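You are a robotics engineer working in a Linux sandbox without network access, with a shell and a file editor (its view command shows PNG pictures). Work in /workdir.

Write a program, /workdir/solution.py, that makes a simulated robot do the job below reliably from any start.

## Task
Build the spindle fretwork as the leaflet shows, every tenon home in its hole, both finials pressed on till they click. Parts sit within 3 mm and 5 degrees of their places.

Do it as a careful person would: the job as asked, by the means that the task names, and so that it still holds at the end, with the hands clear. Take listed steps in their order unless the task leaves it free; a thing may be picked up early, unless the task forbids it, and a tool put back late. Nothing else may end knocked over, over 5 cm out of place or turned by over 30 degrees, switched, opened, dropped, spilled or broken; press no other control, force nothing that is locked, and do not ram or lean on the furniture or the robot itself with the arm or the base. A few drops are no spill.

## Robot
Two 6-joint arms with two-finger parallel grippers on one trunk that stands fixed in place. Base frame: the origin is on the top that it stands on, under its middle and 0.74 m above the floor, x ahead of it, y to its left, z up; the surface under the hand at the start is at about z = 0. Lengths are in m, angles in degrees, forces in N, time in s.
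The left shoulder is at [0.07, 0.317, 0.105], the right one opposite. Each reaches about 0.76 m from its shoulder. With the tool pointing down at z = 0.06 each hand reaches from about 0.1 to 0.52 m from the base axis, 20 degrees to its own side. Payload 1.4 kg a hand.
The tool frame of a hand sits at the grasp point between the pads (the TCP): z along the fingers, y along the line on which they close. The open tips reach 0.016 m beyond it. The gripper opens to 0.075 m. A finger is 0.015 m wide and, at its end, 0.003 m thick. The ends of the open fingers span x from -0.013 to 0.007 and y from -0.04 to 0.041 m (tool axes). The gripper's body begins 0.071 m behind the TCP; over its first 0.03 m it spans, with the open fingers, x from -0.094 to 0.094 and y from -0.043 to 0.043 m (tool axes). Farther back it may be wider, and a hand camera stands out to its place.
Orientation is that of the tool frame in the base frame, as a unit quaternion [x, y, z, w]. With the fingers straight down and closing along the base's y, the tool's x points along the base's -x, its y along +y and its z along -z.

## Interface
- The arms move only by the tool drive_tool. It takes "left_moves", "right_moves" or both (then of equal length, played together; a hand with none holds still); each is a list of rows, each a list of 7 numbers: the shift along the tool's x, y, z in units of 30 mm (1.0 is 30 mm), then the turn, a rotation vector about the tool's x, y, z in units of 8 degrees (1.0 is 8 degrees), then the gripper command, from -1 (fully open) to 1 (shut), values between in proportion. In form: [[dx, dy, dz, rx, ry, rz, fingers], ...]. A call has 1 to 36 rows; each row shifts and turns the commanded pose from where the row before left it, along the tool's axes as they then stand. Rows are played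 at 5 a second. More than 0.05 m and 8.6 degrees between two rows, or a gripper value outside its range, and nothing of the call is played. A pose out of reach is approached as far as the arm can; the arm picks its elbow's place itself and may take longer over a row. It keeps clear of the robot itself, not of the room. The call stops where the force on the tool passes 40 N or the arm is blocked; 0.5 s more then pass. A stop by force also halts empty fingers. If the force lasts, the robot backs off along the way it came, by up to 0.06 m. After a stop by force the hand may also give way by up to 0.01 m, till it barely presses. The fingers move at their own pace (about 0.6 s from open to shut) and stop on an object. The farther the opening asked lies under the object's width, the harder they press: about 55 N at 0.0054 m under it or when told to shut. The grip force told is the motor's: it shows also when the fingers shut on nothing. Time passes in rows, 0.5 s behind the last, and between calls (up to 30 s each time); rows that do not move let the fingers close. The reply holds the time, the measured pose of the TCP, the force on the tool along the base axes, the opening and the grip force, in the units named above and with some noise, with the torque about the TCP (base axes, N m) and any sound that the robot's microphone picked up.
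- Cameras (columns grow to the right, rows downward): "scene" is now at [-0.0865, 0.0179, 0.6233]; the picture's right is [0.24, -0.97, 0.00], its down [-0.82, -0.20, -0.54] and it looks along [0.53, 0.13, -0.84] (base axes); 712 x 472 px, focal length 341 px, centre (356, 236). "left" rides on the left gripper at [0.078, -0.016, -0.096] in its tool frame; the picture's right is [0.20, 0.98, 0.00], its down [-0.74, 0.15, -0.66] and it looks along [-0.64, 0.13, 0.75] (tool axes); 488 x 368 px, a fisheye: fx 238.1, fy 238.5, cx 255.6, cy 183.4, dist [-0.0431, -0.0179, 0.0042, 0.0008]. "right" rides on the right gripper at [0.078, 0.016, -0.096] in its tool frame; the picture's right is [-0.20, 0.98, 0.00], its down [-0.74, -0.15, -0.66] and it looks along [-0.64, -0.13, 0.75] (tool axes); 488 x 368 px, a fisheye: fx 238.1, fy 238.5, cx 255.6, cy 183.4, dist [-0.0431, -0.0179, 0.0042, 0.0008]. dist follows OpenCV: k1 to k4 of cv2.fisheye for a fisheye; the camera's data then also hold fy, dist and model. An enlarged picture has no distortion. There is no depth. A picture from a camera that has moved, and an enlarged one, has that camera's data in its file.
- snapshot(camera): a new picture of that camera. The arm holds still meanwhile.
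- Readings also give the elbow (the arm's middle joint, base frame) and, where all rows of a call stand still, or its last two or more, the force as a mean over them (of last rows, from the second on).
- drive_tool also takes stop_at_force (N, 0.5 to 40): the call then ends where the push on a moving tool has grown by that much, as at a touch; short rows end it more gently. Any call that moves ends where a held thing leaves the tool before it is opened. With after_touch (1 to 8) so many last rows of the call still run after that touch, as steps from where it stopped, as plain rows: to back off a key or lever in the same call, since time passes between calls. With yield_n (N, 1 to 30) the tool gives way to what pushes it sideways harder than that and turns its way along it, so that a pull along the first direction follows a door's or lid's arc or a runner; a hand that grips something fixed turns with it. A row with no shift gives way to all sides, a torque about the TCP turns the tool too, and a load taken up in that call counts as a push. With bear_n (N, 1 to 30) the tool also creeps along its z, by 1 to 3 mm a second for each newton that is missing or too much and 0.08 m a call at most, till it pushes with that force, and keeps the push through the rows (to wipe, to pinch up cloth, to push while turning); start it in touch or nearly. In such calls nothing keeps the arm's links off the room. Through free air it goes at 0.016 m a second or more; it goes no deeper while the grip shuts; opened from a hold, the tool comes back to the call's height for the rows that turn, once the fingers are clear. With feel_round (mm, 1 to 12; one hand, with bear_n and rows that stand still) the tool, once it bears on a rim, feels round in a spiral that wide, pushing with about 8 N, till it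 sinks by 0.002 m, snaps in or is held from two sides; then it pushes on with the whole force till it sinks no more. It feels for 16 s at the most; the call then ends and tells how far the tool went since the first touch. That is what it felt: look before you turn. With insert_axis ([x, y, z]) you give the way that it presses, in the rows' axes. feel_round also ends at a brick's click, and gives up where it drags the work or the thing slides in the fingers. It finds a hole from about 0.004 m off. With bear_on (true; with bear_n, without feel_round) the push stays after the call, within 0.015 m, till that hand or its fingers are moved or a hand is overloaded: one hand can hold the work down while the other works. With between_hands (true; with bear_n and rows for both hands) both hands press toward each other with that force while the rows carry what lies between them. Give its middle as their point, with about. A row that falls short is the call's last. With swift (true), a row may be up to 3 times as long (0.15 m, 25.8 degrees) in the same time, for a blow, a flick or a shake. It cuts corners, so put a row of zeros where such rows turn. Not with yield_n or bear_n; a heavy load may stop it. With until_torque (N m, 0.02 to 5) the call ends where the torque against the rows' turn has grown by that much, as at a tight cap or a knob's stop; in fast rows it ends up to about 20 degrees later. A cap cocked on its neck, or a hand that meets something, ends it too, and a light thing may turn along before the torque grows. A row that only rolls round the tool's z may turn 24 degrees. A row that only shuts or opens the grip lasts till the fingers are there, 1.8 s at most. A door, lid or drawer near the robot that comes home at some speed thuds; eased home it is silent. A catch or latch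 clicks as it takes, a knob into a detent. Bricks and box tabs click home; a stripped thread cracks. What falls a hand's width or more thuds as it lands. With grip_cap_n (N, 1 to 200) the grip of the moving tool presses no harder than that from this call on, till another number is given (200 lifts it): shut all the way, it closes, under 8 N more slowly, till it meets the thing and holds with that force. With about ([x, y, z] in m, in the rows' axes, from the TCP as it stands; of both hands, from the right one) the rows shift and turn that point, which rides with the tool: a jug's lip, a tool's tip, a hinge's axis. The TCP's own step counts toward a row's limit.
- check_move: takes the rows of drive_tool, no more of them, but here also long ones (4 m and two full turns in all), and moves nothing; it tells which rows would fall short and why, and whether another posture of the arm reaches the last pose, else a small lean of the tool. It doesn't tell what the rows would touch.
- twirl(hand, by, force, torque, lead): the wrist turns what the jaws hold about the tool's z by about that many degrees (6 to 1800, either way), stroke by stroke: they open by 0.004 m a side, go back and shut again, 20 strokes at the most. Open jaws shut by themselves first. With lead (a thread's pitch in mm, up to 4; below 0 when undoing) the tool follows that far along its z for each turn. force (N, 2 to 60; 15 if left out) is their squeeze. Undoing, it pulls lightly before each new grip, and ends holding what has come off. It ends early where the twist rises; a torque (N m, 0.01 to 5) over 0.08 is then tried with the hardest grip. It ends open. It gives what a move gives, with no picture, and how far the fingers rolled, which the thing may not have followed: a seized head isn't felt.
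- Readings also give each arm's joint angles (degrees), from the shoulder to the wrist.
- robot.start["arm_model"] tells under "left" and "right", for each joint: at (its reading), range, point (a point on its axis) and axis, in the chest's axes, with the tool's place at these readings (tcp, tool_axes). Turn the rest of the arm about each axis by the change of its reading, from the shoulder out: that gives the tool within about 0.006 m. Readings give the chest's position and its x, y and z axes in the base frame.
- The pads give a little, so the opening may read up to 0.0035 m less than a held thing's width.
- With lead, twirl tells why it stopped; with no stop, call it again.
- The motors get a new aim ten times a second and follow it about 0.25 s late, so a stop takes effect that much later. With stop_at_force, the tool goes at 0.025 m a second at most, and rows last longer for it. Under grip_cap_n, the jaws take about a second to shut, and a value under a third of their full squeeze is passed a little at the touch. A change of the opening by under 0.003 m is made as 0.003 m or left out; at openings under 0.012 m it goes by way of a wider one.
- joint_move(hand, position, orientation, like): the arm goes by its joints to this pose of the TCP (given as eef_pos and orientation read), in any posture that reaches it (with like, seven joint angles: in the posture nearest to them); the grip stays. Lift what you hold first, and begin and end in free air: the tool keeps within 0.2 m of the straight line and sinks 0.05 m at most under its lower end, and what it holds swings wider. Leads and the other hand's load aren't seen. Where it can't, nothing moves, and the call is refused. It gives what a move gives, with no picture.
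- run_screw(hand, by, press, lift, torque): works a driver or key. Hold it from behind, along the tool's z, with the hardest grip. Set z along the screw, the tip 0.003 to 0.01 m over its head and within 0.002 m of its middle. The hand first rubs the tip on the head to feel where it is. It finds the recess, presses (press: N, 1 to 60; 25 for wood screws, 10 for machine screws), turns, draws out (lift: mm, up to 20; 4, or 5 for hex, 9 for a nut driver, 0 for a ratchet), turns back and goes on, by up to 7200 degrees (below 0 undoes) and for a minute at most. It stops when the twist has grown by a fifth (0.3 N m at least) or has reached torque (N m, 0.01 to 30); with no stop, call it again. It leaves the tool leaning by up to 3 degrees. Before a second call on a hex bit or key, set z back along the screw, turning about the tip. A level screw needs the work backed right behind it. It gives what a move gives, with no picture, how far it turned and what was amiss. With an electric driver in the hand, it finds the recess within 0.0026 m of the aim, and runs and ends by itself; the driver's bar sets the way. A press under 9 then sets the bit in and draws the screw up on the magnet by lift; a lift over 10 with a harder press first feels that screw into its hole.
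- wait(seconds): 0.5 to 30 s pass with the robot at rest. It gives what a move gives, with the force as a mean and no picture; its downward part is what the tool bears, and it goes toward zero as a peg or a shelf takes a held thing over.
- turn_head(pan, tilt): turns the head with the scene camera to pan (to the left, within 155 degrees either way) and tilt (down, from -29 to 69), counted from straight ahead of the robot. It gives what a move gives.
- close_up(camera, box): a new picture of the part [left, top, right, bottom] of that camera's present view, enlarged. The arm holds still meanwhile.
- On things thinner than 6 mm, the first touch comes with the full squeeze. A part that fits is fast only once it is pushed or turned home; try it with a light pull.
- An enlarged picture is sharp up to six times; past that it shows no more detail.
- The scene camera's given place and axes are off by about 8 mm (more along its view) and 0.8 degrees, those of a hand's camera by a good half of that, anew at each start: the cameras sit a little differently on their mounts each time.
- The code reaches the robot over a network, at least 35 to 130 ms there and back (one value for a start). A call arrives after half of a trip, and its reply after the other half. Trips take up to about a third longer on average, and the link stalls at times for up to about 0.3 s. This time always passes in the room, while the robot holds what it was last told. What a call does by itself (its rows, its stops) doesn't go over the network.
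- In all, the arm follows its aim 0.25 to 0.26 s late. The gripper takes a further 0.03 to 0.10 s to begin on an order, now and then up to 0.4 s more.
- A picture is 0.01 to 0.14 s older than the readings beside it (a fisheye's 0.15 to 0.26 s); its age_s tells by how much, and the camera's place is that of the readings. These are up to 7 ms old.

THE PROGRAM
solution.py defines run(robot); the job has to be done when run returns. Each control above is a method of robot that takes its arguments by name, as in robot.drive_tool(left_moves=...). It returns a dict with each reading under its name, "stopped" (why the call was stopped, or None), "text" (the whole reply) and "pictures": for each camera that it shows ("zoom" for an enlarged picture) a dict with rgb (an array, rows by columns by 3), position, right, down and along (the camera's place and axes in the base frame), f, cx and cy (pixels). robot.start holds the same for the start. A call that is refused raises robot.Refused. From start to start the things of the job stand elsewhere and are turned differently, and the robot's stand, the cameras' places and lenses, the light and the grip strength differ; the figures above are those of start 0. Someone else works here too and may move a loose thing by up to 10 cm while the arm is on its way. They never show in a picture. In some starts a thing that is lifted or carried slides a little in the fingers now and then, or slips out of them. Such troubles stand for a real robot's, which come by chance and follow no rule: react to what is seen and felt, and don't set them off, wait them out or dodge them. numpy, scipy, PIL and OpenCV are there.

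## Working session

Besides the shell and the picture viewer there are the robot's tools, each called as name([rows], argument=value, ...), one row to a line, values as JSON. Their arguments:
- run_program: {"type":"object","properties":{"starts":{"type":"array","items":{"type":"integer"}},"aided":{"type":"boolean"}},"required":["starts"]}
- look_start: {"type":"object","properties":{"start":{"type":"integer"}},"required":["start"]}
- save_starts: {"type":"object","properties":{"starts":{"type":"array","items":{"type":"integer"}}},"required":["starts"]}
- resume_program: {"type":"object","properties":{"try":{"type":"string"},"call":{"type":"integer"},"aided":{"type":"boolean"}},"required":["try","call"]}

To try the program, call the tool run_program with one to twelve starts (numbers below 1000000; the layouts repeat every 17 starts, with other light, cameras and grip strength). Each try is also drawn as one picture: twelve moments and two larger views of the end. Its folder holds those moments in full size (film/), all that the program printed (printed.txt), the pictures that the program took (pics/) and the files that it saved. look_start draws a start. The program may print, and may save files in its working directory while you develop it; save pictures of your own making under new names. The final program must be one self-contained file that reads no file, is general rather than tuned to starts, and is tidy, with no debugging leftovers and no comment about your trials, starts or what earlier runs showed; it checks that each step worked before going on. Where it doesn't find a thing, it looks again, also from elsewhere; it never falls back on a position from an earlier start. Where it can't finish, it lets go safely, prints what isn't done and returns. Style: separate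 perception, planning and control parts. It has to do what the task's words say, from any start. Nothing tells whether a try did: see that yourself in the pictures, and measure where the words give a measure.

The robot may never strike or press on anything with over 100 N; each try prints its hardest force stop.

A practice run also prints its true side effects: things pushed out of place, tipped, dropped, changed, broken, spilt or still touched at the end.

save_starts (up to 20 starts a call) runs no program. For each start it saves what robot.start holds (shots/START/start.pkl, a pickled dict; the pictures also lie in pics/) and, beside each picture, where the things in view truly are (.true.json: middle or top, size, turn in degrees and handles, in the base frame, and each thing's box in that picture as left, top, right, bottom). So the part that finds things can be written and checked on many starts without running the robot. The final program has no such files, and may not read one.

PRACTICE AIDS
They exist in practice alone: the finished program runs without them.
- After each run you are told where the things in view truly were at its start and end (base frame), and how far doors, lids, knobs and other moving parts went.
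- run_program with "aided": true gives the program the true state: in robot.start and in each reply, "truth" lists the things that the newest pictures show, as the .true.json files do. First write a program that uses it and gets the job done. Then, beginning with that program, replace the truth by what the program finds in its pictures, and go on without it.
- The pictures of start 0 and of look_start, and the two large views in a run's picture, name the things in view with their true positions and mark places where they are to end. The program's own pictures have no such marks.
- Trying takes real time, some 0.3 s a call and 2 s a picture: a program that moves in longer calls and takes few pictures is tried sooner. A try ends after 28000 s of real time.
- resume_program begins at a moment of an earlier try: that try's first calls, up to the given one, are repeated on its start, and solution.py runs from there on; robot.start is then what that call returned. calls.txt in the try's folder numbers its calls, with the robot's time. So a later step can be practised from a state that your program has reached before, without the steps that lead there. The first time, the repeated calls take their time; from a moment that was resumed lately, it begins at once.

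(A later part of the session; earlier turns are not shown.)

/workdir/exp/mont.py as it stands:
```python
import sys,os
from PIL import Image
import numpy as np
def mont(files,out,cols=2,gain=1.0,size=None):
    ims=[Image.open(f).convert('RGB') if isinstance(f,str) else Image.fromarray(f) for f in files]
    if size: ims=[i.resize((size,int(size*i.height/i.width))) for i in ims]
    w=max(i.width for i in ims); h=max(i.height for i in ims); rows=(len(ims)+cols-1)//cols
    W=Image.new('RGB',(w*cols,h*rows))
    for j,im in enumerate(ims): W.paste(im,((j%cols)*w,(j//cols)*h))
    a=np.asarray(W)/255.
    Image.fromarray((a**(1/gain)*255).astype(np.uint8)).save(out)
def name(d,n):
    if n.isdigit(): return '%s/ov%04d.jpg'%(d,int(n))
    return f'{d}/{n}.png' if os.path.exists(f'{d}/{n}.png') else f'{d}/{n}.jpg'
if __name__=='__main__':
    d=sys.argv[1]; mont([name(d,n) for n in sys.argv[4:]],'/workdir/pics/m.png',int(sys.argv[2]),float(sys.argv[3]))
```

run_program(starts=[48,49,53,54,66,73], aided=true)

```text
start 48: the program ran to its end; ended at 1481 s after 692 calls; force stops 0; side effects: none; picture: runs/033_start48/film.png
truly, at the start (base frame, m): wide bottom rail middle [0.337, 0.111, 0.012], turned -89.0 degrees; dark end post middle [0.379, 0.354, 0.097], turned -94.0 degrees; low collar dowel middle [0.236, -0.15, 0.088], turned -90.0 degrees; turned spindle middle [0.51, 0.346, 0.088], turned -94.0 degrees; high collar dowel middle [0.368, -0.149, 0.088], turned -90.0 degrees; turned spindle middle [0.302, -0.15, 0.088], turned -90.0 degrees; low collar dowel middle [0.313, 0.359, 0.088], turned -94.0 degrees; dark end post middle [0.444, 0.35, 0.097], turned -94.0 degrees; drilled ball middle [0.232, 0.363, 0.013], turned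 -89.0 degrees; drilled ball middle [0.206, 0.061, 0.013], turned 66.0 degrees; drilled ball middle [0.24, 0.238, 0.013], turned 30.0 degrees; narrow top rail middle [0.472, 0.103, 0.009], turned -84.0 degrees; acorn finial middle [0.123, 0.151, 0.012], turned -48.0 degrees; acorn finial middle [0.482, -0.256, 0.012], turned 54.0 degrees; red twenty amp breaker middle [0.38, -0.32, 0.033], turned -90.0 degrees; red twenty amp breaker middle [0.38, -0.375, 0.033], turned -90.0 degrees
truly, at the end (base frame, m): wide bottom rail middle [0.337, 0.111, 0.012], turned -89.0 degrees; dark end post middle [0.339, -0.038, 0.095], turned -158.0 degrees; low collar dowel middle [0.335, 0.212, 0.086], turned -38.0 degrees; turned spindle middle [0.337, 0.061, 0.086], turned -141.0 degrees; high collar dowel middle [0.336, 0.112, 0.086], turned -67.0 degrees; turned spindle middle [0.335, 0.161, 0.086], turned -56.0 degrees; low collar dowel middle [0.339, 0.011, 0.086], turned -149.0 degrees; dark end post middle [0.334, 0.261, 0.095], turned -113.0 degrees; drilled ball middle [0.339, 0.011, 0.067], turned 28.0 degrees; drilled ball middle [0.206, 0.058, 0.014], turned 59.0 degrees; drilled ball middle [0.235, 0.24, 0.014], turned 133.0 degrees; narrow top rail middle [0.472, 0.103, 0.009], turned -84.0 degrees; acorn finial middle [0.123, 0.151, 0.012], turned -48.0 degrees; acorn finial middle [0.482, -0.256, 0.012], turned 54.0 degrees; lift crank wheel middle [0.08, 0.76, 0.277], turned to -0.0 degrees (shut 0.0, open 2880.0)
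truly, parts that move: lift crank wheel turns from 0 (shut) to 2880 (open) degrees: -0 at the start, -0 to -0 on the way, -0 at the end; lift brake lever turns from 0 (shut) to 25 (open) degrees: -0 at the start, -0 to -0 on the way, -0 at the end
Setback: forced tipping done.
Setback: the ball lies otherwise than it seemed.
Setback: the left arm was stopped: stopped in row 35 (left hand): the held thing left the tool; the commanded pose is now the measured one.
Setback: the ball lies otherwise than it seemed.
Setback: the ball lies otherwise than it seemed.
Setback: the ball lies otherwise than it seemed.
Setback: the ball lies otherwise than it seemed.
Setback: the ball lies otherwise than it seemed.
Not done: the ball at hole 4, the ball at hole 6, the top rail at hole 4, the finial at hole 1, the finial at hole 7
calls 692 pics 210 clock 1481 cpu 493

start 49: the program ran to its end; ended at 1253 s after 683 calls; force stops 0; side effects: none; picture: runs/033_start49/film.png
truly, at the start (base frame, m): wide bottom rail middle [0.281, 0.192, 0.012], turned -91.0 degrees; dark end post middle [0.195, 0.472, 0.097], turned -91.0 degrees; low collar dowel middle [0.228, -0.066, 0.088], turned -89.0 degrees; turned spindle middle [0.327, 0.47, 0.088], turned -91.0 degrees; high collar dowel middle [0.36, -0.062, 0.088], turned -89.0 degrees; turned spindle middle [0.294, -0.064, 0.088], turned -89.0 degrees; low collar dowel middle [0.129, 0.473, 0.088], turned -91.0 degrees; dark end post middle [0.261, 0.471, 0.097], turned -91.0 degrees; drilled ball middle [0.137, 0.106, 0.013], turned 92.0 degrees; drilled ball middle [0.361, 0.27, 0.013], turned 145.0 degrees; drilled ball middle [0.136, 0.159, 0.013], turned -11.0 degrees; narrow top rail middle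 [0.455, 0.195, 0.009], turned 95.0 degrees; acorn finial middle [0.414, 0.464, 0.012], turned 149.0 degrees; acorn finial middle [0.141, 0.254, 0.012], turned 134.0 degrees; brass ground bar middle [0.415, -0.28, 0.008], turned -90.0 degrees; red twenty amp breaker middle [0.33, -0.275, 0.033], turned -90.0 degrees
truly, at the end (base frame, m): wide bottom rail middle [0.277, 0.193, 0.012], turned -91.0 degrees; dark end post middle [0.28, 0.343, 0.095], turned -128.0 degrees; low collar dowel middle [0.275, 0.092, 0.087], turned -73.0 degrees; turned spindle middle [0.276, 0.143, 0.086], turned -167.0 degrees; high collar dowel middle [0.278, 0.194, 0.086], turned -65.0 degrees; turned spindle middle [0.278, 0.244, 0.086], turned -19.0 degrees; low collar dowel middle [0.279, 0.293, 0.086], turned -137.0 degrees; dark end post middle [0.275, 0.043, 0.095], turned -148.0 degrees; drilled ball middle [0.28, 0.293, 0.067], turned 177.0 degrees; drilled ball middle [0.278, 0.194, 0.109], turned -111.0 degrees; drilled ball middle [0.276, 0.093, 0.068], turned -65.0 degrees; narrow top rail middle [0.455, 0.195, 0.009], turned 95.0 degrees; acorn finial middle [0.414, 0.464, 0.012], turned 149.0 degrees; acorn finial middle [0.141, 0.254, 0.012], turned 134.0 degrees; drilled offcut middle [0.228, 0.472, 0.013], turned -91.0 degrees; drilled offcut middle [0.327, -0.063, 0.013], turned -89.0 degrees
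truly, parts that move: lift crank wheel turns from 0 (shut) to 2880 (open) degrees: -0 at the start, -0 to -0 on the way, -0 at the end
Setback: forced tipping done.
balls done
calls 683 pics 139 clock 1253 cpu 221

start 53: the program ran to its end; ended at 1449 s after 743 calls; force stops 0; side effects: none; picture: runs/033_start53/film.png
truly, at the start (base frame, m): wide bottom rail middle [0.359, 0.188, 0.012], turned -87.0 degrees; dark end post middle [0.335, 0.436, 0.097], turned -86.0 degrees; low collar dowel middle [0.334, -0.055, 0.088], turned -104.0 degrees; turned spindle middle [0.467, 0.445, 0.088], turned -86.0 degrees; high collar dowel middle [0.462, -0.087, 0.088], turned -104.0 degrees; turned spindle middle [0.398, -0.071, 0.088], turned -104.0 degrees; low collar dowel middle [0.269, 0.432, 0.088], turned -86.0 degrees; dark end post middle [0.401, 0.441, 0.097], turned -86.0 degrees; drilled ball middle [0.364, 0.512, 0.013], turned -178.0 degrees; drilled ball middle [0.223, 0.097, 0.013], turned 104.0 degrees; drilled ball middle [0.171, 0.133, 0.013], turned -15.0 degrees; narrow top rail middle [0.485, 0.183, 0.009], turned -86.0 degrees; acorn finial middle [0.143, 0.244, 0.012], turned -4.0 degrees; acorn finial middle [0.249, 0.218, 0.012], turned 18.0 degrees; red twenty amp breaker middle [0.38, -0.275, 0.033], turned -90.0 degrees; yellow twenty five amp breaker middle [0.38, -0.33, 0.033], turned -90.0 degrees
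truly, at the end (base frame, m): wide bottom rail middle [0.359, 0.188, 0.012], turned -87.0 degrees; dark end post middle [0.367, 0.038, 0.095], turned -147.0 degrees; low collar dowel middle [0.354, 0.288, 0.086], turned -43.0 degrees; turned spindle middle [0.362, 0.138, 0.086], turned -133.0 degrees; high collar dowel middle [0.358, 0.188, 0.086], turned -78.0 degrees; turned spindle middle [0.356, 0.238, 0.086], turned -67.0 degrees; low collar dowel middle [0.365, 0.089, 0.086], turned -147.0 degrees; dark end post middle [0.351, 0.338, 0.095], turned -96.0 degrees; drilled ball middle [0.365, 0.089, 0.067], turned -57.0 degrees; drilled ball middle [0.354, 0.288, 0.067], turned 44.0 degrees; drilled ball middle [0.359, 0.188, 0.109], turned 74.0 degrees; narrow top rail middle [0.485, 0.183, 0.009], turned -86.0 degrees; acorn finial middle [0.143, 0.244, 0.012], turned -4.0 degrees; acorn finial middle [0.249, 0.218, 0.012], turned 18.0 degrees; drilled offcut middle [0.368, 0.439, 0.013], turned -86.0 degrees; fretwork leaflet middle [0.655, 0.261, 0.133], turned -89.0 degrees
truly, parts that move: lift crank wheel turns from 0 (shut) to 2880 (open) degrees: -0 at the start, -0 to -0 on the way, -0 at the end
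Setback: forced tipping done.
Setback: no arm can bring a ball to its place.
Setback: no arm can bring a ball to its place.
balls done
calls 743 pics 168 clock 1446 cpu 280

start 54: the program ran to its end; ended at 1771 s after 678 calls; force stops 0; side effects: none; picture: runs/033_start54/film.png
truly, at the start (base frame, m): wide bottom rail middle [0.254, 0.268, 0.012], turned -92.0 degrees; dark end post middle [0.19, 0.525, 0.097], turned -87.0 degrees; low collar dowel middle [0.215, -0.02, 0.088], turned -88.0 degrees; turned spindle middle [0.322, 0.531, 0.088], turned -87.0 degrees; high collar dowel middle [0.347, -0.016, 0.088], turned -88.0 degrees; turned spindle middle [0.281, -0.018, 0.088], turned -88.0 degrees; low collar dowel middle [0.124, 0.521, 0.088], turned -87.0 degrees; dark end post middle [0.256, 0.528, 0.097], turned -87.0 degrees; drilled ball middle [0.328, 0.182, 0.013], turned -20.0 degrees; drilled ball middle [0.33, 0.394, 0.013], turned -102.0 degrees; drilled ball middle [0.124, -0.014, 0.013], turned -95.0 degrees; narrow top rail middle [0.39, 0.24, 0.009], turned -90.0 degrees; acorn finial middle [0.153, 0.204, 0.012], turned 153.0 degrees; acorn finial middle [0.453, -0.11, 0.012], turned -42.0 degrees; yellow twenty five amp breaker middle [0.33, -0.28, 0.033], turned -90.0 degrees; brass ground bar middle [0.415, -0.23, 0.008], turned -90.0 degrees
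truly, at the end (base frame, m): wide bottom rail middle [0.254, 0.268, 0.012], turned -92.0 degrees; dark end post middle [0.26, 0.418, 0.095], turned -122.0 degrees; low collar dowel middle [0.257, 0.368, 0.086], turned -12.0 degrees; turned spindle middle [0.252, 0.218, 0.086], turned -156.0 degrees; high collar dowel middle [0.254, 0.268, 0.086], turned -52.0 degrees; turned spindle middle [0.256, 0.318, 0.086], turned -23.0 degrees; low collar dowel middle [0.25, 0.168, 0.086], turned 168.0 degrees; dark end post middle [0.249, 0.118, 0.095], turned 179.0 degrees; drilled ball middle [0.25, 0.168, 0.067], turned 8.0 degrees; drilled ball middle [0.337, 0.401, 0.014], turned 64.0 degrees; drilled ball middle [0.143, -0.007, 0.014], turned -152.0 degrees; narrow top rail middle [0.39, 0.24, 0.009], turned -90.0 degrees; acorn finial middle [0.076, -0.101, 0.012], turned -35.0 degrees; acorn finial middle [0.453, -0.11, 0.012], turned -42.0 degrees; drilled offcut middle [0.223, 0.526, 0.013], turned -87.0 degrees; lift crank wheel middle [0.03, 0.91, 0.277], turned to -0.0 degrees (shut 0.0, open 2880.0)
truly, parts that move: lift crank wheel turns from 0 (shut) to 2880 (open) degrees: -0 at the start, -0 to -0 on the way, -0 at the end
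Setback: forced tipping done.
Setback: the ball lies otherwise than it seemed.
Setback: the ball lies otherwise than it seemed.
Setback: the ball lies otherwise than it seemed.
Setback: the ball lies otherwise than it seemed.
Setback: the ball lies otherwise than it seemed.
Setback: the ball lies otherwise than it seemed.
Setback: the ball lies otherwise than it seemed.
Not done: the ball at hole 4, the ball at hole 6, the top rail at hole 4, the finial at hole 1, the finial at hole 7
calls 678 pics 264 clock 1771 cpu 865

start 66: the program ran to its end; ended at 2353 s after 938 calls; force stops 0; side effects: none; picture: runs/033_start66/film.png
truly, at the start (base frame, m): wide bottom rail middle [0.281, 0.192, 0.012], turned -91.0 degrees; dark end post middle [0.195, 0.472, 0.097], turned -91.0 degrees; low collar dowel middle [0.228, -0.066, 0.088], turned -89.0 degrees; turned spindle middle [0.327, 0.47, 0.088], turned -91.0 degrees; high collar dowel middle [0.36, -0.062, 0.088], turned -89.0 degrees; turned spindle middle [0.294, -0.064, 0.088], turned -89.0 degrees; low collar dowel middle [0.129, 0.473, 0.088], turned -91.0 degrees; dark end post middle [0.261, 0.471, 0.097], turned -91.0 degrees; drilled ball middle [0.137, 0.106, 0.013], turned 92.0 degrees; drilled ball middle [0.361, 0.27, 0.013], turned 145.0 degrees; drilled ball middle [0.136, 0.159, 0.013], turned -11.0 degrees; narrow top rail middle [0.455, 0.195, 0.009], turned 95.0 degrees; acorn finial middle [0.414, 0.464, 0.012], turned 149.0 degrees; acorn finial middle [0.141, 0.254, 0.012], turned 134.0 degrees; brass ground bar middle [0.415, -0.28, 0.008], turned -90.0 degrees; red twenty amp breaker middle [0.33, -0.275, 0.033], turned -90.0 degrees
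truly, at the end (base frame, m): wide bottom rail middle [0.281, 0.192, 0.012], turned -91.0 degrees; dark end post middle [0.283, 0.343, 0.095], turned -130.0 degrees; low collar dowel middle [0.279, 0.094, 0.086], turned -71.0 degrees; turned spindle middle [0.28, 0.143, 0.086], turned -164.0 degrees; high collar dowel middle [0.281, 0.192, 0.086], turned -61.0 degrees; turned spindle middle [0.282, 0.242, 0.086], turned -54.0 degrees; low collar dowel middle [0.281, 0.292, 0.086], turned -162.0 degrees; dark end post middle [0.279, 0.042, 0.095], turned 180.0 degrees; drilled ball middle [0.132, 0.109, 0.014], turned 79.0 degrees; drilled ball middle [0.346, 0.219, 0.013], turned 154.0 degrees; drilled ball middle [0.28, 0.093, 0.067], turned 33.0 degrees; narrow top rail middle [0.455, 0.195, 0.009], turned 95.0 degrees; acorn finial middle [0.414, 0.464, 0.012], turned 149.0 degrees; acorn finial middle [0.141, 0.254, 0.012], turned 134.0 degrees; lift crank wheel middle [0.03, 0.86, 0.277], turned to -0.0 degrees (shut 0.0, open 2880.0); drilled offcut middle [0.228, 0.472, 0.013], turned -91.0 degrees
truly, parts that move: lift crank wheel turns from 0 (shut) to 2880 (open) degrees: -0 at the start, -0 to -0 on the way, -0 at the end
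Setback: the ball lies otherwise than it seemed.
Setback: the ball lies otherwise than it seemed.
Setback: the ball is not where it was.
Setback: the ball lies otherwise than it seemed.
Setback: no arm can bring a ball to its place.
Setback: no arm can bring a ball to its place.
Setback: no arm can bring a ball to its place.
Setback: no arm can bring a ball to its place.
Not done: the ball at hole 4, the ball at hole 6, the top rail at hole 4, the finial at hole 1, the finial at hole 7
calls 938 pics 430 clock 2353 cpu 819

start 73: the program ran to its end; ended at 1169 s after 587 calls; force stops 0; side effects: none; picture: runs/033_start73/film.png
truly, at the start (base frame, m): wide bottom rail middle [0.32, 0.19, 0.012], turned -90.0 degrees; dark end post middle [0.289, 0.454, 0.097], turned -87.0 degrees; low collar dowel middle [0.26, -0.074, 0.088], turned -90.0 degrees; turned spindle middle [0.421, 0.461, 0.088], turned -87.0 degrees; high collar dowel middle [0.392, -0.074, 0.088], turned -90.0 degrees; turned spindle middle [0.326, -0.074, 0.088], turned -90.0 degrees; low collar dowel middle [0.223, 0.45, 0.088], turned -87.0 degrees; dark end post middle [0.355, 0.457, 0.097], turned -87.0 degrees; drilled ball middle [0.143, 0.242, 0.013], turned -94.0 degrees; drilled ball middle [0.487, 0.228, 0.013], turned -20.0 degrees; drilled ball middle [0.097, 0.005, 0.013], turned -27.0 degrees; narrow top rail middle [0.411, 0.176, 0.009], turned 85.0 degrees; acorn finial middle [0.209, 0.051, 0.012], turned -111.0 degrees; acorn finial middle [0.236, 0.117, 0.012], turned -7.0 degrees; red twenty amp breaker middle [0.38, -0.275, 0.033], turned -90.0 degrees; yellow twenty five amp breaker middle [0.38, -0.33, 0.033], turned -90.0 degrees
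truly, at the end (base frame, m): wide bottom rail middle [0.32, 0.19, 0.012], turned -90.0 degrees; dark end post middle [0.321, 0.34, 0.095], turned -110.0 degrees; low collar dowel middle [0.321, 0.29, 0.086], turned -37.0 degrees; turned spindle middle [0.32, 0.139, 0.086], turned -136.0 degrees; high collar dowel middle [0.321, 0.19, 0.086], turned -60.0 degrees; turned spindle middle [0.32, 0.24, 0.086], turned -40.0 degrees; low collar dowel middle [0.32, 0.09, 0.086], turned -173.0 degrees; dark end post middle [0.319, 0.04, 0.095], turned -160.0 degrees; drilled ball middle [0.321, 0.19, 0.109], turned -128.0 degrees; drilled ball middle [0.32, 0.09, 0.067], turned -48.0 degrees; drilled ball middle [0.321, 0.29, 0.067], turned 83.0 degrees; narrow top rail middle [0.411, 0.176, 0.009], turned 85.0 degrees; acorn finial middle [0.209, 0.051, 0.012], turned -111.0 degrees; acorn finial middle [0.236, 0.117, 0.012], turned -7.0 degrees; drilled offcut middle [0.322, 0.455, 0.013], turned -87.0 degrees; fretwork leaflet middle [0.634, 0.183, 0.133], turned -92.0 degrees
truly, parts that move: lift crank wheel turns from 0 (shut) to 2880 (open) degrees: -0 at the start, -0 to -0 on the way, -0 at the end
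Setback: the ball is not where it was.
Setback: the left arm would come too near the robot itself.
balls done
calls 587 pics 134 clock 1169 cpu 210
```

```bash
cd /workdir && for d in 48 54; do echo "--- $d"; awk '/FORCE TIP/{on=1} on' runs/033_start$d/log.txt | grep -E "FORCE|TROUBLE|pick |put |move_aside|try . ball.*(ball:|\] *$)|look_closer|fit [lr] ball" | grep -v "try s ball.*\]  $" | cut -c1-125 | awk 'NR>14' | head -52; done
```

```text
--- 48
#357    fit l ball q0.62 n203 s1 d0.1/0.4 
#357    try l ball q0.62 n203 s6 o1.00 [239.5 376.2  12.9]  
#359    fit l ball q0.49 n218 s2 d0.4/0.6 NO
#359    fit l ball+ q0.52 n200 s0 d0.9/0.1 NO
#359    fit l ball+ q0.49 n218 s3 d0.4/3.1 NO
#359    fit l ball q0.49 n218 s2 d0.0/0.5 NO
#364    fit l ball q0.82 n138 s2 d1.9/1.3 
#364 put left ball tilt45 w29 merit -3.8 at [242.1 379.1  24.7] -> [239.5 376.   15. ]
#366    fit l ball q0.63 n158 s2 d0.2/0.5 
#366    fit l ball+ q0.63 n155 s2 d0.3/0.7 
#376 FORCE TIP 2 68 [246.6 251.   13. ] [-77.  -51.5  37.5]
#376 pick left ball tilt-37 w29 merit -4.4 at [246.6 251.   13. ]
#379    fit l ball q0.89 n207 s3 d2.3/0.6 
#379    fit l ball q0.88 n207 s1 d0.1/0.3 
#381    fit l ball q0.84 n213 s0 d0.4/0.2 
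#381    fit l ball q0.84 n213 s0 d0.0/0.1 
#386    fit l ball q0.80 n177 s3 d2.4/1.8 
#386    fit l ball+ q0.80 n176 s1 d2.4/1.8 
#386 put left ball tilt-37 w29 merit -1.4 at [247.1 249.7  20.5] -> [246.6 251.   15. ]
#388    fit l ball q0.71 n182 s2 d0.8/0.7 
#388    fit l ball+ q0.74 n178 s4 d1.1/6.2 
#411    try s ball q0.64 n123 s0 o1.00 [211.3  69.4  12.9] ball:0.64 fini:0.22 
#411    try s ball q0.91 n120 s1 o1.00 [210.5  69.3  14.8] fini:0.28 ball:0.91 
#412    try s ball q0.93 n114 s0 o1.00 [242.6 251.8  12.9] ball:0.93 fini:0.30 
#412    try s ball q0.98 n118 s1 o1.00 [241.6 251.1  14.9] fini:0.23 ball:0.97 
#413    try s ball q0.31 n90 s1 o1.00 [ 461.2 -339.1   14.9] fini:0.20 ball:0.30 NO
#414 pick left ball tilt36 w29 merit -5.0 at [238.3 382.5  11.8]
#417    fit l ball q0.68 n211 s2 d2.6/1.0 
#417    fit l ball+ q0.68 n211 s1 d2.6/0.2 
#417    fit l ball q0.68 n211 s0 d0.1/0.1 
#417    try l ball q0.78 n207 s2 o1.00 [239.2 381.6  13. ]  
#417 TROUBLE in pick the ball lies otherwise than it seemed
#429 look_closer ball [212.5  70.9  14.5]
#433    try l ball q0.91 n90 s1 o1.00 [214.1  69.1  12.5] ball:0.91 fini:0.26 
#433    try l ball q0.96 n96 s4 o1.00 [213.3  70.3  14.2] fini:0.24 ball:0.94 
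#433 look_closer ball [243.9 251.9  14.5]
#433 look_closer ball [239.6 382.   13.6]
#433 move_aside ball early
#433 pick left ball tilt62 w29 merit -11.0 at [239.6 382.   13.6]
#435    fit l ball q0.92 n152 s2 d0.7/0.6 
#435    fit l ball q0.92 n152 s1 d0.1/0.3 
#435    try l ball q0.92 n154 s2 o1.00 [239.7 382.   13.8]  
#437    fit l ball q0.90 n200 s1 d0.8/0.2 
#437    fit l ball q0.90 n198 s0 d0.1/0.2 
#437    try l ball q0.90 n200 s2 o1.00 [239.7 381.9  14.1]  
#441    fit l ball q0.71 n164 s1 d0.2/1.6 
#441    fit l ball+ q0.76 n160 s3 d0.5/3.3 
#441 put left ball tilt62 w29 merit -0.9 at [240.1 381.8  29.2] -> [130.  -90.   14.6]
#442 TROUBLE in travel_to the left arm was stopped: stopped in row 35 (left hand): the held thing left the tool; the commande
#456    try s ball q0.93 n135 s0 o1.00 [169.6 -37.7  12.9] ball:0.93 fini:0.26 
#456    try s ball q0.97 n137 s1 o1.00 [168.8 -37.5  15. ] fini:0.31 ball:0.97 
#457    try s ball q0.31 n92 s1 o1.00 [ 461.2 -338.9   15. ] fini:0.19 ball:0.31 NO
--- 54
#294 pick left ball tilt45 w29 merit -5.7 at [323.9 169.1  13. ]
#296    fit l ball q0.58 n207 s1 d1.4/0.3 
#296    fit l ball+ q0.58 n207 s1 d1.4/0.3 
#296    fit l ball q0.58 n207 s0 d0.1/0.1 
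#296    try l ball q0.58 n209 s5 o1.00 [323.8 169.   13. ]  
#298    fit l ball q0.54 n201 s2 d1.5/0.1 NO
#298    fit l ball+ q0.52 n193 s1 d1.7/0.1 NO
#298    fit l ball+ q0.64 n192 s6 d2.2/2.2 
#298    fit l ball q0.63 n194 s4 d0.1/1.3 
#298    try l ball q0.63 n192 s7 o1.00 [323.6 166.6  12.9]  
#305    fit l ball q0.65 n168 s2 d0.3/2.6 
#305    fit l ball+ q0.70 n142 s7 d4.5/3.7 
#305 put left ball tilt45 w29 merit -3.9 at [323.9 167.1  23.9] -> [323.9 169.1  15. ]
#307    fit l ball q0.93 n170 s5 d1.3/0.4 
#318 FORCE TIP 2 68 [327.3 380.9  13. ] [33.9 86.2 37.7]
#318 pick left ball tilt45 w29 merit -9.8 at [327.3 380.9  13. ]
#320    fit l ball q0.76 n201 s2 d1.8/0.5 
#320    fit l ball+ q0.76 n201 s2 d1.8/0.5 
#320    fit l ball q0.75 n201 s0 d0.0/0.2 
#320    try l ball q0.76 n199 s5 o1.00 [327.2 381.2  12.9]  
#322    fit l ball q0.74 n199 s4 d2.0/0.2 
#322    fit l ball+ q0.73 n199 s1 d2.2/0.2 
#322    fit l ball q0.73 n197 s1 d0.4/0.1 
#322    try l ball q0.75 n150 s6 o1.00 [327.2 381.   13.1]  
#326    fit l ball q0.80 n150 s2 d0.5/2.3 
#326    fit l ball+ q0.74 n139 s4 d4.9/3.2 
#326 put left ball tilt45 w29 merit -5.6 at [327.2 381.8  24.1] -> [327.3 380.9  15. ]
#328    fit l ball q0.96 n151 s1 d0.1/0.4 
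#349    try s ball q0.35 n87 s16 o1.00 [  8.8 573.6  14.8] fini:0.08 ball:0.29 NO
#350    try s ball q0.35 n43 s15 o0.47 [ 60.9 612.   14.9] fini:0.08 ball:0.29 NO
#351    try s ball q0.84 n114 s0 o1.00 [132.8 -17.6  12.8] ball:0.84 fini:0.22 
#351    try s ball q0.95 n108 s0 o1.00 [132.1 -17.5  14.7] fini:0.29 ball:0.95 
#352    try s ball q0.47 n56 s4 o0.67 [284.9 568.4  14.9] fini:0.16 ball:0.45 NO
#353    try s ball q0.40 n66 s2 o0.80 [285.1 624.7  14.9] fini:0.17 ball:0.39 NO
#354    try s ball q0.94 n49 s2 o0.52 [330.2 388.9  12.9] ball:0.94 fini:0.62 
#354    try s ball q1.00 n38 s2 o0.40 [328.9 387.7  14.8] fini:0.36 ball:0.99 
#355    try s ball q0.33 n87 s3 o1.00 [ 402.9 -252.3   14.9] fini:0.14 ball:0.32 NO
#356    try s ball q0.35 n87 s3 o1.00 [ 403.2 -218.4   15. ] fini:0.18 ball:0.34 NO
#357    try s ball q0.48 n86 s11 o1.00 [ 451.7 -265.3   14.4] fini:0.43 ball:0.43 NO
#360    try l ball q0.92 n65 s2 o0.74 [330.4 389.2  12.8] ball:0.91 fini:0.38 
#360    try l ball q0.99 n53 s3 o0.56 [329.4 388.9  14.6] fini:0.29 ball:0.98 
#362    try s ball q0.37 n69 s3 o0.79 [ 21.3 573.5  14.9] fini:0.22 ball:0.35 NO
#363    try s ball q0.33 n88 s3 o1.00 [ 13.6 613.1  14.9] fini:0.25 ball:0.32 NO
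#364    try s ball q0.54 n52 s10 o0.63 [285.1 564.4  14.6] fini:0.21 ball:0.50 NO
#365    try s ball q0.94 n48 s2 o0.52 [330.2 388.8  12.9] ball:0.94 fini:0.70 
#365    try s ball q1.00 n35 s3 o0.38 [328.9 387.7  14.8] fini:0.33 ball:0.99 
#366    try s ball q0.34 n87 s6 o1.00 [ 403.  -245.9   15. ] fini:0.11 ball:0.32 NO
#369    try l ball q0.93 n66 s2 o0.73 [330.3 389.1  12.8] ball:0.92 fini:0.38 
#369    try l ball q1.00 n51 s4 o0.53 [329.3 388.8  14.7] fini:0.33 ball:0.98 
#371    try l ball q0.92 n64 s2 o0.73 [330.4 389.3  12.9] ball:0.92 fini:0.35 
#371    try l ball q1.00 n56 s4 o0.56 [329.4 388.9  14.7] fini:0.35 ball:0.98 
#373 pick left ball tilt25 w29 merit -2.7 at [327.8 167.7  18.7]
```

```bash
cd /workdir && for d in 48 54 66; do echo "--- $d"; awk '/TROUBLE.*forced/{on=1} /lies otherwise/{on=1} on' runs/033_start$d/log.txt | grep -E "TROUBLE|pick |move_aside" | cut -c1-100 | head -22; done; python exp/mont.py runs/033_start48 4 1.2 357 359 417 435
```

```text
--- 48
#417 TROUBLE in pick the ball lies otherwise than it seemed
#433 move_aside ball early
#433 pick left ball tilt62 w29 merit -11.0 at [239.6 382.   13.6]
#442 TROUBLE in travel_to the left arm was stopped: stopped in row 35 (left hand): the held thing le
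#465 move_aside ball 
#465 pick left ball tilt-53 w29 merit -8.0 at [171. -37.  15.]
#469 TROUBLE in pick the ball lies otherwise than it seemed
#489 move_aside ball 
#503 pick right ball tilt70 w29 merit -6.5 at [171.2 -37.9  14.9]
#526 move_aside ball 
#526 pick right ball tilt45 w29 merit -3.8 at [220. -30.  15.]
#546 pick right ball tilt20 w29 merit -1.9 at [190. -30.  13.]
#634 move_aside ball 
#636 pick left ball tilt-45 w29 merit -3.7 at [214.4  70.5  14.9]
#639 TROUBLE in pick the ball lies otherwise than it seemed
#651 pick left ball tilt20 w29 merit -1.9 at [212.6  70.4  15. ]
#654 TROUBLE in pick the ball lies otherwise than it seemed
#669 move_aside ball 
#669 pick left ball tilt-45 w29 merit -4.6 at [244.3 252.5  14.4]
#671 TROUBLE in pick the ball lies otherwise than it seemed
#686 move_aside ball 
#686 pick left ball tilt-53 w29 merit -4.2 at [213.9  70.4  15. ]
--- 54
#376 TROUBLE in pick the ball lies otherwise than it seemed
#439 move_aside ball early
#439 pick left ball tilt-53 w29 merit -8.4 at [327.5 166.2  14.9]
#464 move_aside ball 
#464 pick left ball tilt55 w29 merit -5.3 at [310. 150.  15.]
#485 pick left ball tilt20 w29 merit -2.8 at [130.  90.  13.]
#518 move_aside ball 
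#518 pick left ball tilt-37 w29 merit -3.8 at [130.1 -21.8  14.8]
#522 TROUBLE in pick the ball lies otherwise than it seemed
#547 move_aside ball 
#549 pick left ball tilt-10 w29 merit -2.9 at [130.2 -20.3  15.5]
#552 TROUBLE in pick the ball lies otherwise than it seemed
#573 move_aside ball 
#575 pick left ball tilt-45 w29 merit -5.0 at [324.1 387.9  14.9]
#577 TROUBLE in pick the ball lies otherwise than it seemed
#598 move_aside ball early
#598 move_aside ball 
#598 pick left ball tilt-37 w29 merit -5.4 at [131.2 -19.7  14.9]
#602 TROUBLE in pick the ball lies otherwise than it seemed
#622 move_aside finial early
#624 pick left finial tilt-76 w24 merit -6.9 at [140.9 190.7  12.1]
#646 move_aside ball 
--- 66
#338 TROUBLE in pick the ball lies otherwise than it seemed
#351 move_aside ball 
#363 pick right ball tilt-30 w29 merit -4.0 at [127.9 165.2  14.8]
#366 TROUBLE in pick the ball lies otherwise than it seemed
#382 pick left ball tilt20 w29 merit -3.2 at [356.1 276.4  13. ]
#384 TROUBLE in pick the ball is not where it was
#501 move_aside ball 
#501 pick left ball tilt55 w29 merit -4.3 at [127.7 165.7  15.4]
#503 TROUBLE in pick the ball lies otherwise than it seemed
#614 move_aside ball 
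#614 pick left ball tilt55 w29 merit -5.4 at [127.5 164.6  15.9]
#635 pick left ball tilt20 w29 merit -3.5 at [130. -60.  13.]
#669 move_aside ball 
#669 TROUBLE in advance no arm can bring a ball to its place
#727 move_aside ball 
#727 TROUBLE in advance no arm can bring a ball to its place
#834 move_aside ball 
#834 TROUBLE in advance no arm can bring a ball to its place
#937 move_aside ball 
#937 TROUBLE in advance no arm can bring a ball to its place
```

View /workdir/pics/m.png

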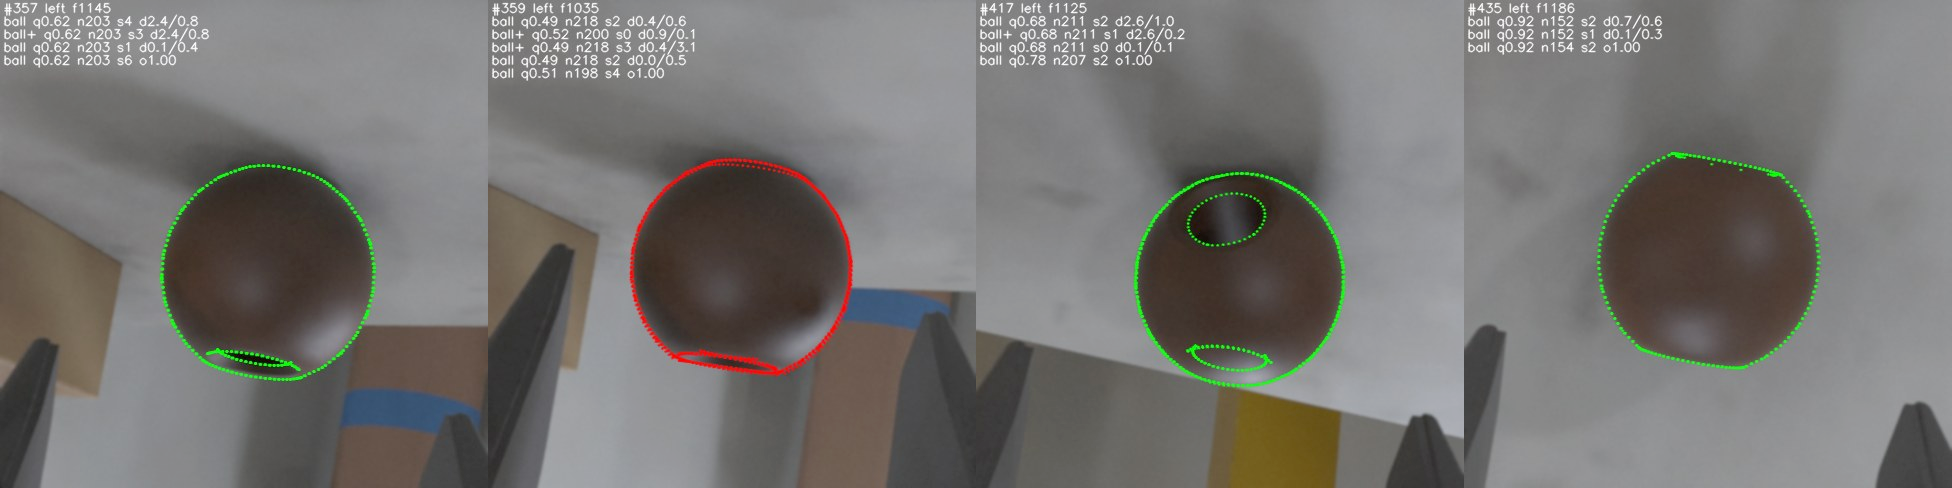

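```bash
cd /workdir && python - <<'EOF'
import sys; sys.path.insert(0,'exp')
from mont import mont
fs=['runs/033_start48/ov%04d.jpg'%n for n in (467,469,639,654)]+['runs/033_start54/ov%04d.jpg'%n for n in (520,522,552,577)]
import os
mont([f for f in fs if os.path.exists(f)],'pics/m.png',4,1.2,400)
EOF
awk '{n=substr($1,2)+0} n>=636&&n<=654' runs/033_start48/log.txt | grep -E "ball" | cut -c1-110 | head -24
```

```text
#636 pick left ball tilt-45 w29 merit -3.7 at [214.4  70.5  14.9]
#639    fit l ball q0.79 n208 s4 d3.1/0.1 
#639    fit l ball+ q0.82 n206 s7 d3.7/6.0 
#639    fit l ball q0.77 n208 s0 d0.4/0.1 
#639    try l ball q0.84 n208 s5 o1.00 [214.2  69.7  14.7]  
#639 TROUBLE in pick the ball lies otherwise than it seemed
#648    fit s ball q0.98 n116 s0 d0.1/0.1 
#649    fit s ball q0.66 n127 s6 d1.3/0.3 
#649    fit s ball+ q0.66 n131 s1 d1.4/0.4 
#650    try s ball q0.77 n34 s0 o0.74 [345.5  22.3  67.2]  
#650   judge scene ball True h [-0.1] tip  home True  TRUE [339.  11.  67.] tilt 180
#650 open [('ball', 4), ('ball', 6), ('top rail', 4)]
#651 RESULT bott 14, post 13, low  14, spin 14, high 14, spin 15, low  13, post 15, ball 13, ball 14, ball 15,
#651 == advance ball 4 t=1329
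#651 == advance ball 4 t=1329
#651 pick left ball tilt20 w29 merit -1.9 at [212.6  70.4  15. ]
#654    fit l ball q0.70 n212 s2 d2.1/0.0 
#654    fit l ball+ q0.70 n212 s2 d2.1/0.2 
#654    fit l ball q0.70 n212 s0 d0.3/0.0 
#654    try l ball q0.94 n191 s3 o1.00 [212.5  70.3  15. ]  
#654 TROUBLE in pick the ball lies otherwise than it seemed
```

View /workdir/pics/m.png

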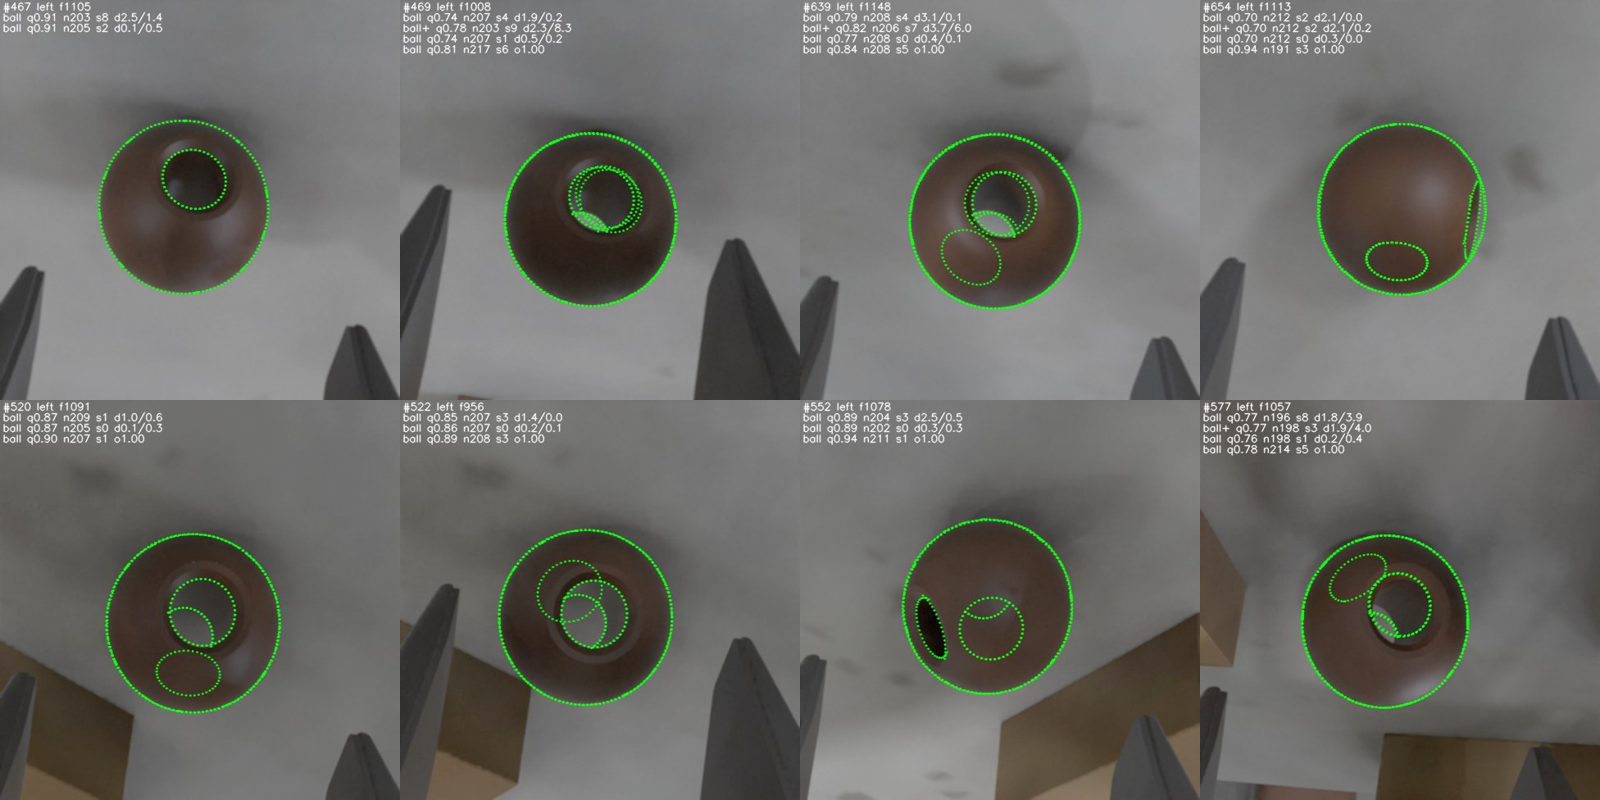

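```bash
cd /workdir && awk '{n=substr($1,2)+0} n>=614&&n<=727' runs/033_start66/log.txt | grep -E "RESULT|TROUBLE|pick |put |look_closer|search|try . ball q0.[7-9]" | sed 's/RESULT.*\(ball [0-9]*, ball\)/RESULT \1/' | cut -c1-190 | head -24; echo; awk '/TROUBLE.*forced/{on=1} on' runs/033_start53/log.txt | grep -E "RESULT|TROUBLE|pick |put |look_closer" | sed 's/RESULT.*\(ball [0-9]*, ball\)/RESULT \1/' | cut -c1-150 | head -30
```

```text
#614 RESULT bott 7, post 7, low  7, spin 7, high 7, spin 8, low  8, post 6, ball 9, MISSING drilled ball [0.346, 0.219, 0.013], ball 7, top  8, fini 9, fini 6, rack 8
#614 pick left ball tilt55 w29 merit -5.4 at [127.5 164.6  15.9]
#616    try l ball q0.83 n183 s4 o1.00 [127.6 164.5  15.8]  
#618    try l ball q0.75 n164 s5 o1.00 [127.6 164.4  15.7]  
#623 put left ball tilt55 w29 merit -2.1 at [128.9 163.3  24.8] -> [130.  -60.   14.6]
#635 pick left ball tilt20 w29 merit -3.5 at [130. -60.  13.]
#643 put left ball tilt20 w29 merit -1.9 at [132.4 -54.4  24. ] -> [275.6  98.3  67.1]
#669    try s ball q0.81 n74 s2 o0.77 [275.5  98.2  67.5]  
#669 TROUBLE in advance no arm can bring a ball to its place
#678 search {}
#679    try s ball q0.82 n36 s0 o0.77 [275.6  98.5  67.3]  
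#679 search {'ball': 2}
#692    try l ball q0.96 n41 s6 o0.75 [341.3 225.4  12.6] ball:0.94 fini:0.55 
#727 RESULT bott 7, post 7, low  6, spin 6, high 7, spin 7, low  7, post 6, ball 9, MISSING drilled ball [0.346, 0.219, 0.013], ball 7, top  8, fini 9, fini 6, rack 8
#727 TROUBLE in advance no arm can bring a ball to its place
```

```bash
cd /workdir && grep -n -E "FORCE|TROUBLE" runs/033_start66/log.txt | cut -c1-120 | head; awk '{n=substr($1,2)+0} n>=290&&n<=385' runs/033_start66/log.txt | grep -E "FORCE|TROUBLE|pick |put |picked|RESULT" | sed 's/RESULT.*\(ball [0-9]*, ball\)/RESULT \1/'| cut -c1-140; echo; grep -E "FORCE|TROUBLE|pick . *.* ball|put .* ball|look_closer|move_aside" runs/033_start53/log.txt | cut -c1-120 | head -40; python exp/mont.py runs/033_start66 3 1.2 384 692
```

```text
267:#288 FORCE TIP 0 72 [131.6 165.8  13. ] [-10.1 -94.7  30.5]
284:#312 FORCE TIP 1 77 [132.7 112.9  13. ] [23.9 94.5 22.2]
299:#334 FORCE TIP 2 46 [355.4 278.   13. ] [-71.9  -5.1  69.3]
306:#338 TROUBLE in pick the ball lies otherwise than it seemed
367:#366 TROUBLE in pick the ball lies otherwise than it seemed
413:#384 TROUBLE in pick the ball is not where it was
571:#503 TROUBLE in pick the ball lies otherwise than it seemed
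773:#669 TROUBLE in advance no arm can bring a ball to its place
857:#727 TROUBLE in advance no arm can bring a ball to its place
998:#834 TROUBLE in advance no arm can bring a ball to its place
#297 picked gap 28.2 off [0.1 0.1 0.1] axis 0.1
#297 put left ball tilt36 w29 merit -3.5 at [131.3 164.1  23. ] -> [131.6 165.8  14.9]
#312 FORCE TIP 1 77 [132.7 112.9  13. ] [23.9 94.5 22.2]
#312 pick left ball tilt-37 w29 merit -7.0 at [132.7 112.9  13. ]
#321 picked gap 27.9 off [-1.3  0.2  0.4] axis 1.0
#321 put left ball tilt-37 w29 merit -2.7 at [132.3 112.   20.1] -> [132.7 112.9  15. ]
#334 FORCE TIP 2 46 [355.4 278.   13. ] [-71.9  -5.1  69.3]
#334 pick left ball tilt-20 w29 merit -5.8 at [355.4 278.   13. ]
#338 TROUBLE in pick the ball lies otherwise than it seemed
#351 RESULT ball 9, ball 7, top  9, fini 10, fini 7, rack 9
#363 pick right ball tilt-30 w29 merit -4.0 at [127.9 165.2  14.8]
#366 TROUBLE in pick the ball lies otherwise than it seemed
#382 RESULT ball 8, ball 7, top  9, fini 9, fini 7, rack 8
#382 pick left ball tilt20 w29 merit -3.2 at [356.1 276.4  13. ]
#384 TROUBLE in pick the ball is not where it was

#316 FORCE TIP 0 47 [168.7 133.   13. ] [  6.  -72.6  68.6]
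#316 pick left ball tilt30 w29 merit -2.9 at [168.7 133.   13. ]
#326 put left ball tilt30 w29 merit -1.1 at [169.7 133.   24. ] -> [168.7 133.   14.9]
#338 FORCE TIP 1 75 [220.4  96.9  13. ] [41.8 87.1 25.7]
#338 pick left ball tilt-37 w29 merit -5.1 at [220.4  96.9  13. ]
#346 put left ball tilt-37 w29 merit -2.0 at [220.6  97.3  23.5] -> [220.4  96.9  15. ]
#359 FORCE TIP 2 50 [359.7 512.2  13. ] [-22.3 -73.8  63.6]
#359 pick left ball tilt-10 w29 merit -9.6 at [359.7 512.2  13. ]
#367 put left ball tilt-10 w29 merit -4.0 at [360.4 514.1  23.6] -> [359.7 512.2  15. ]
#397 move_aside ball early
#397 pick left ball tilt65 w29 merit -12.0 at [362.  510.2  14.9]
#406 put left ball tilt65 w29 merit -1.1 at [361.9 510.7  30. ] -> [220. -30.  15.]
#420 move_aside ball 
#420 pick left ball tilt36 w29 merit -3.2 at [220. -30.  15.]
#428 put left ball tilt36 w29 merit -1.1 at [220.7 -28.9  31.5] -> [220.   0.  13.]
#444 pick left ball tilt25 w29 merit -2.0 at [220.   0.  13.]
#454 put left ball tilt25 w29 merit -1.0 at [222.5  -0.8  24.7] -> [361.5  89.2  67. ]
#533 move_aside ball 
#533 pick left ball tilt55 w29 merit -4.3 at [165.7 124.9  15. ]
#543 put left ball tilt55 w29 merit -1.1 at [166.3 124.4  28.7] -> [165.8 125.3  14.9]
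#556 move_aside ball 
#556 pick left ball tilt55 w29 merit -4.2 at [165.8 125.3  14.9]
#564 put left ball tilt55 w29 merit -0.9 at [166.7 124.9  26.9] -> [160.  -60.   14.6]
#580 pick left ball tilt20 w29 merit -1.9 at [160. -60.  13.]
#589 put left ball tilt20 w29 merit -1.0 at [161.6 -57.9  24.4] -> [356.9 187.8 108.8]
#615 move_aside ball 
#615 TROUBLE in advance no arm can bring a ball to its place
#626 move_aside ball 
#626 TROUBLE in advance no arm can bring a ball to its place
#635 look_closer ball [219.5  98.4   9.4]
#640 move_aside ball 
#640 pick left ball tilt-53 w29 merit -4.2 at [217.8  98.9  14.9]
#649 put left ball tilt-53 w29 merit -2.0 at [217.3  99.7  29.2] -> [100.  120.   14.6]
#662 pick left ball tilt25 w29 merit -3.7 at [100. 120.  13.]
#671 put left ball tilt25 w29 merit -2.3 at [105.1 117.6  24.7] -> [349.9 289.6  67.1]
```

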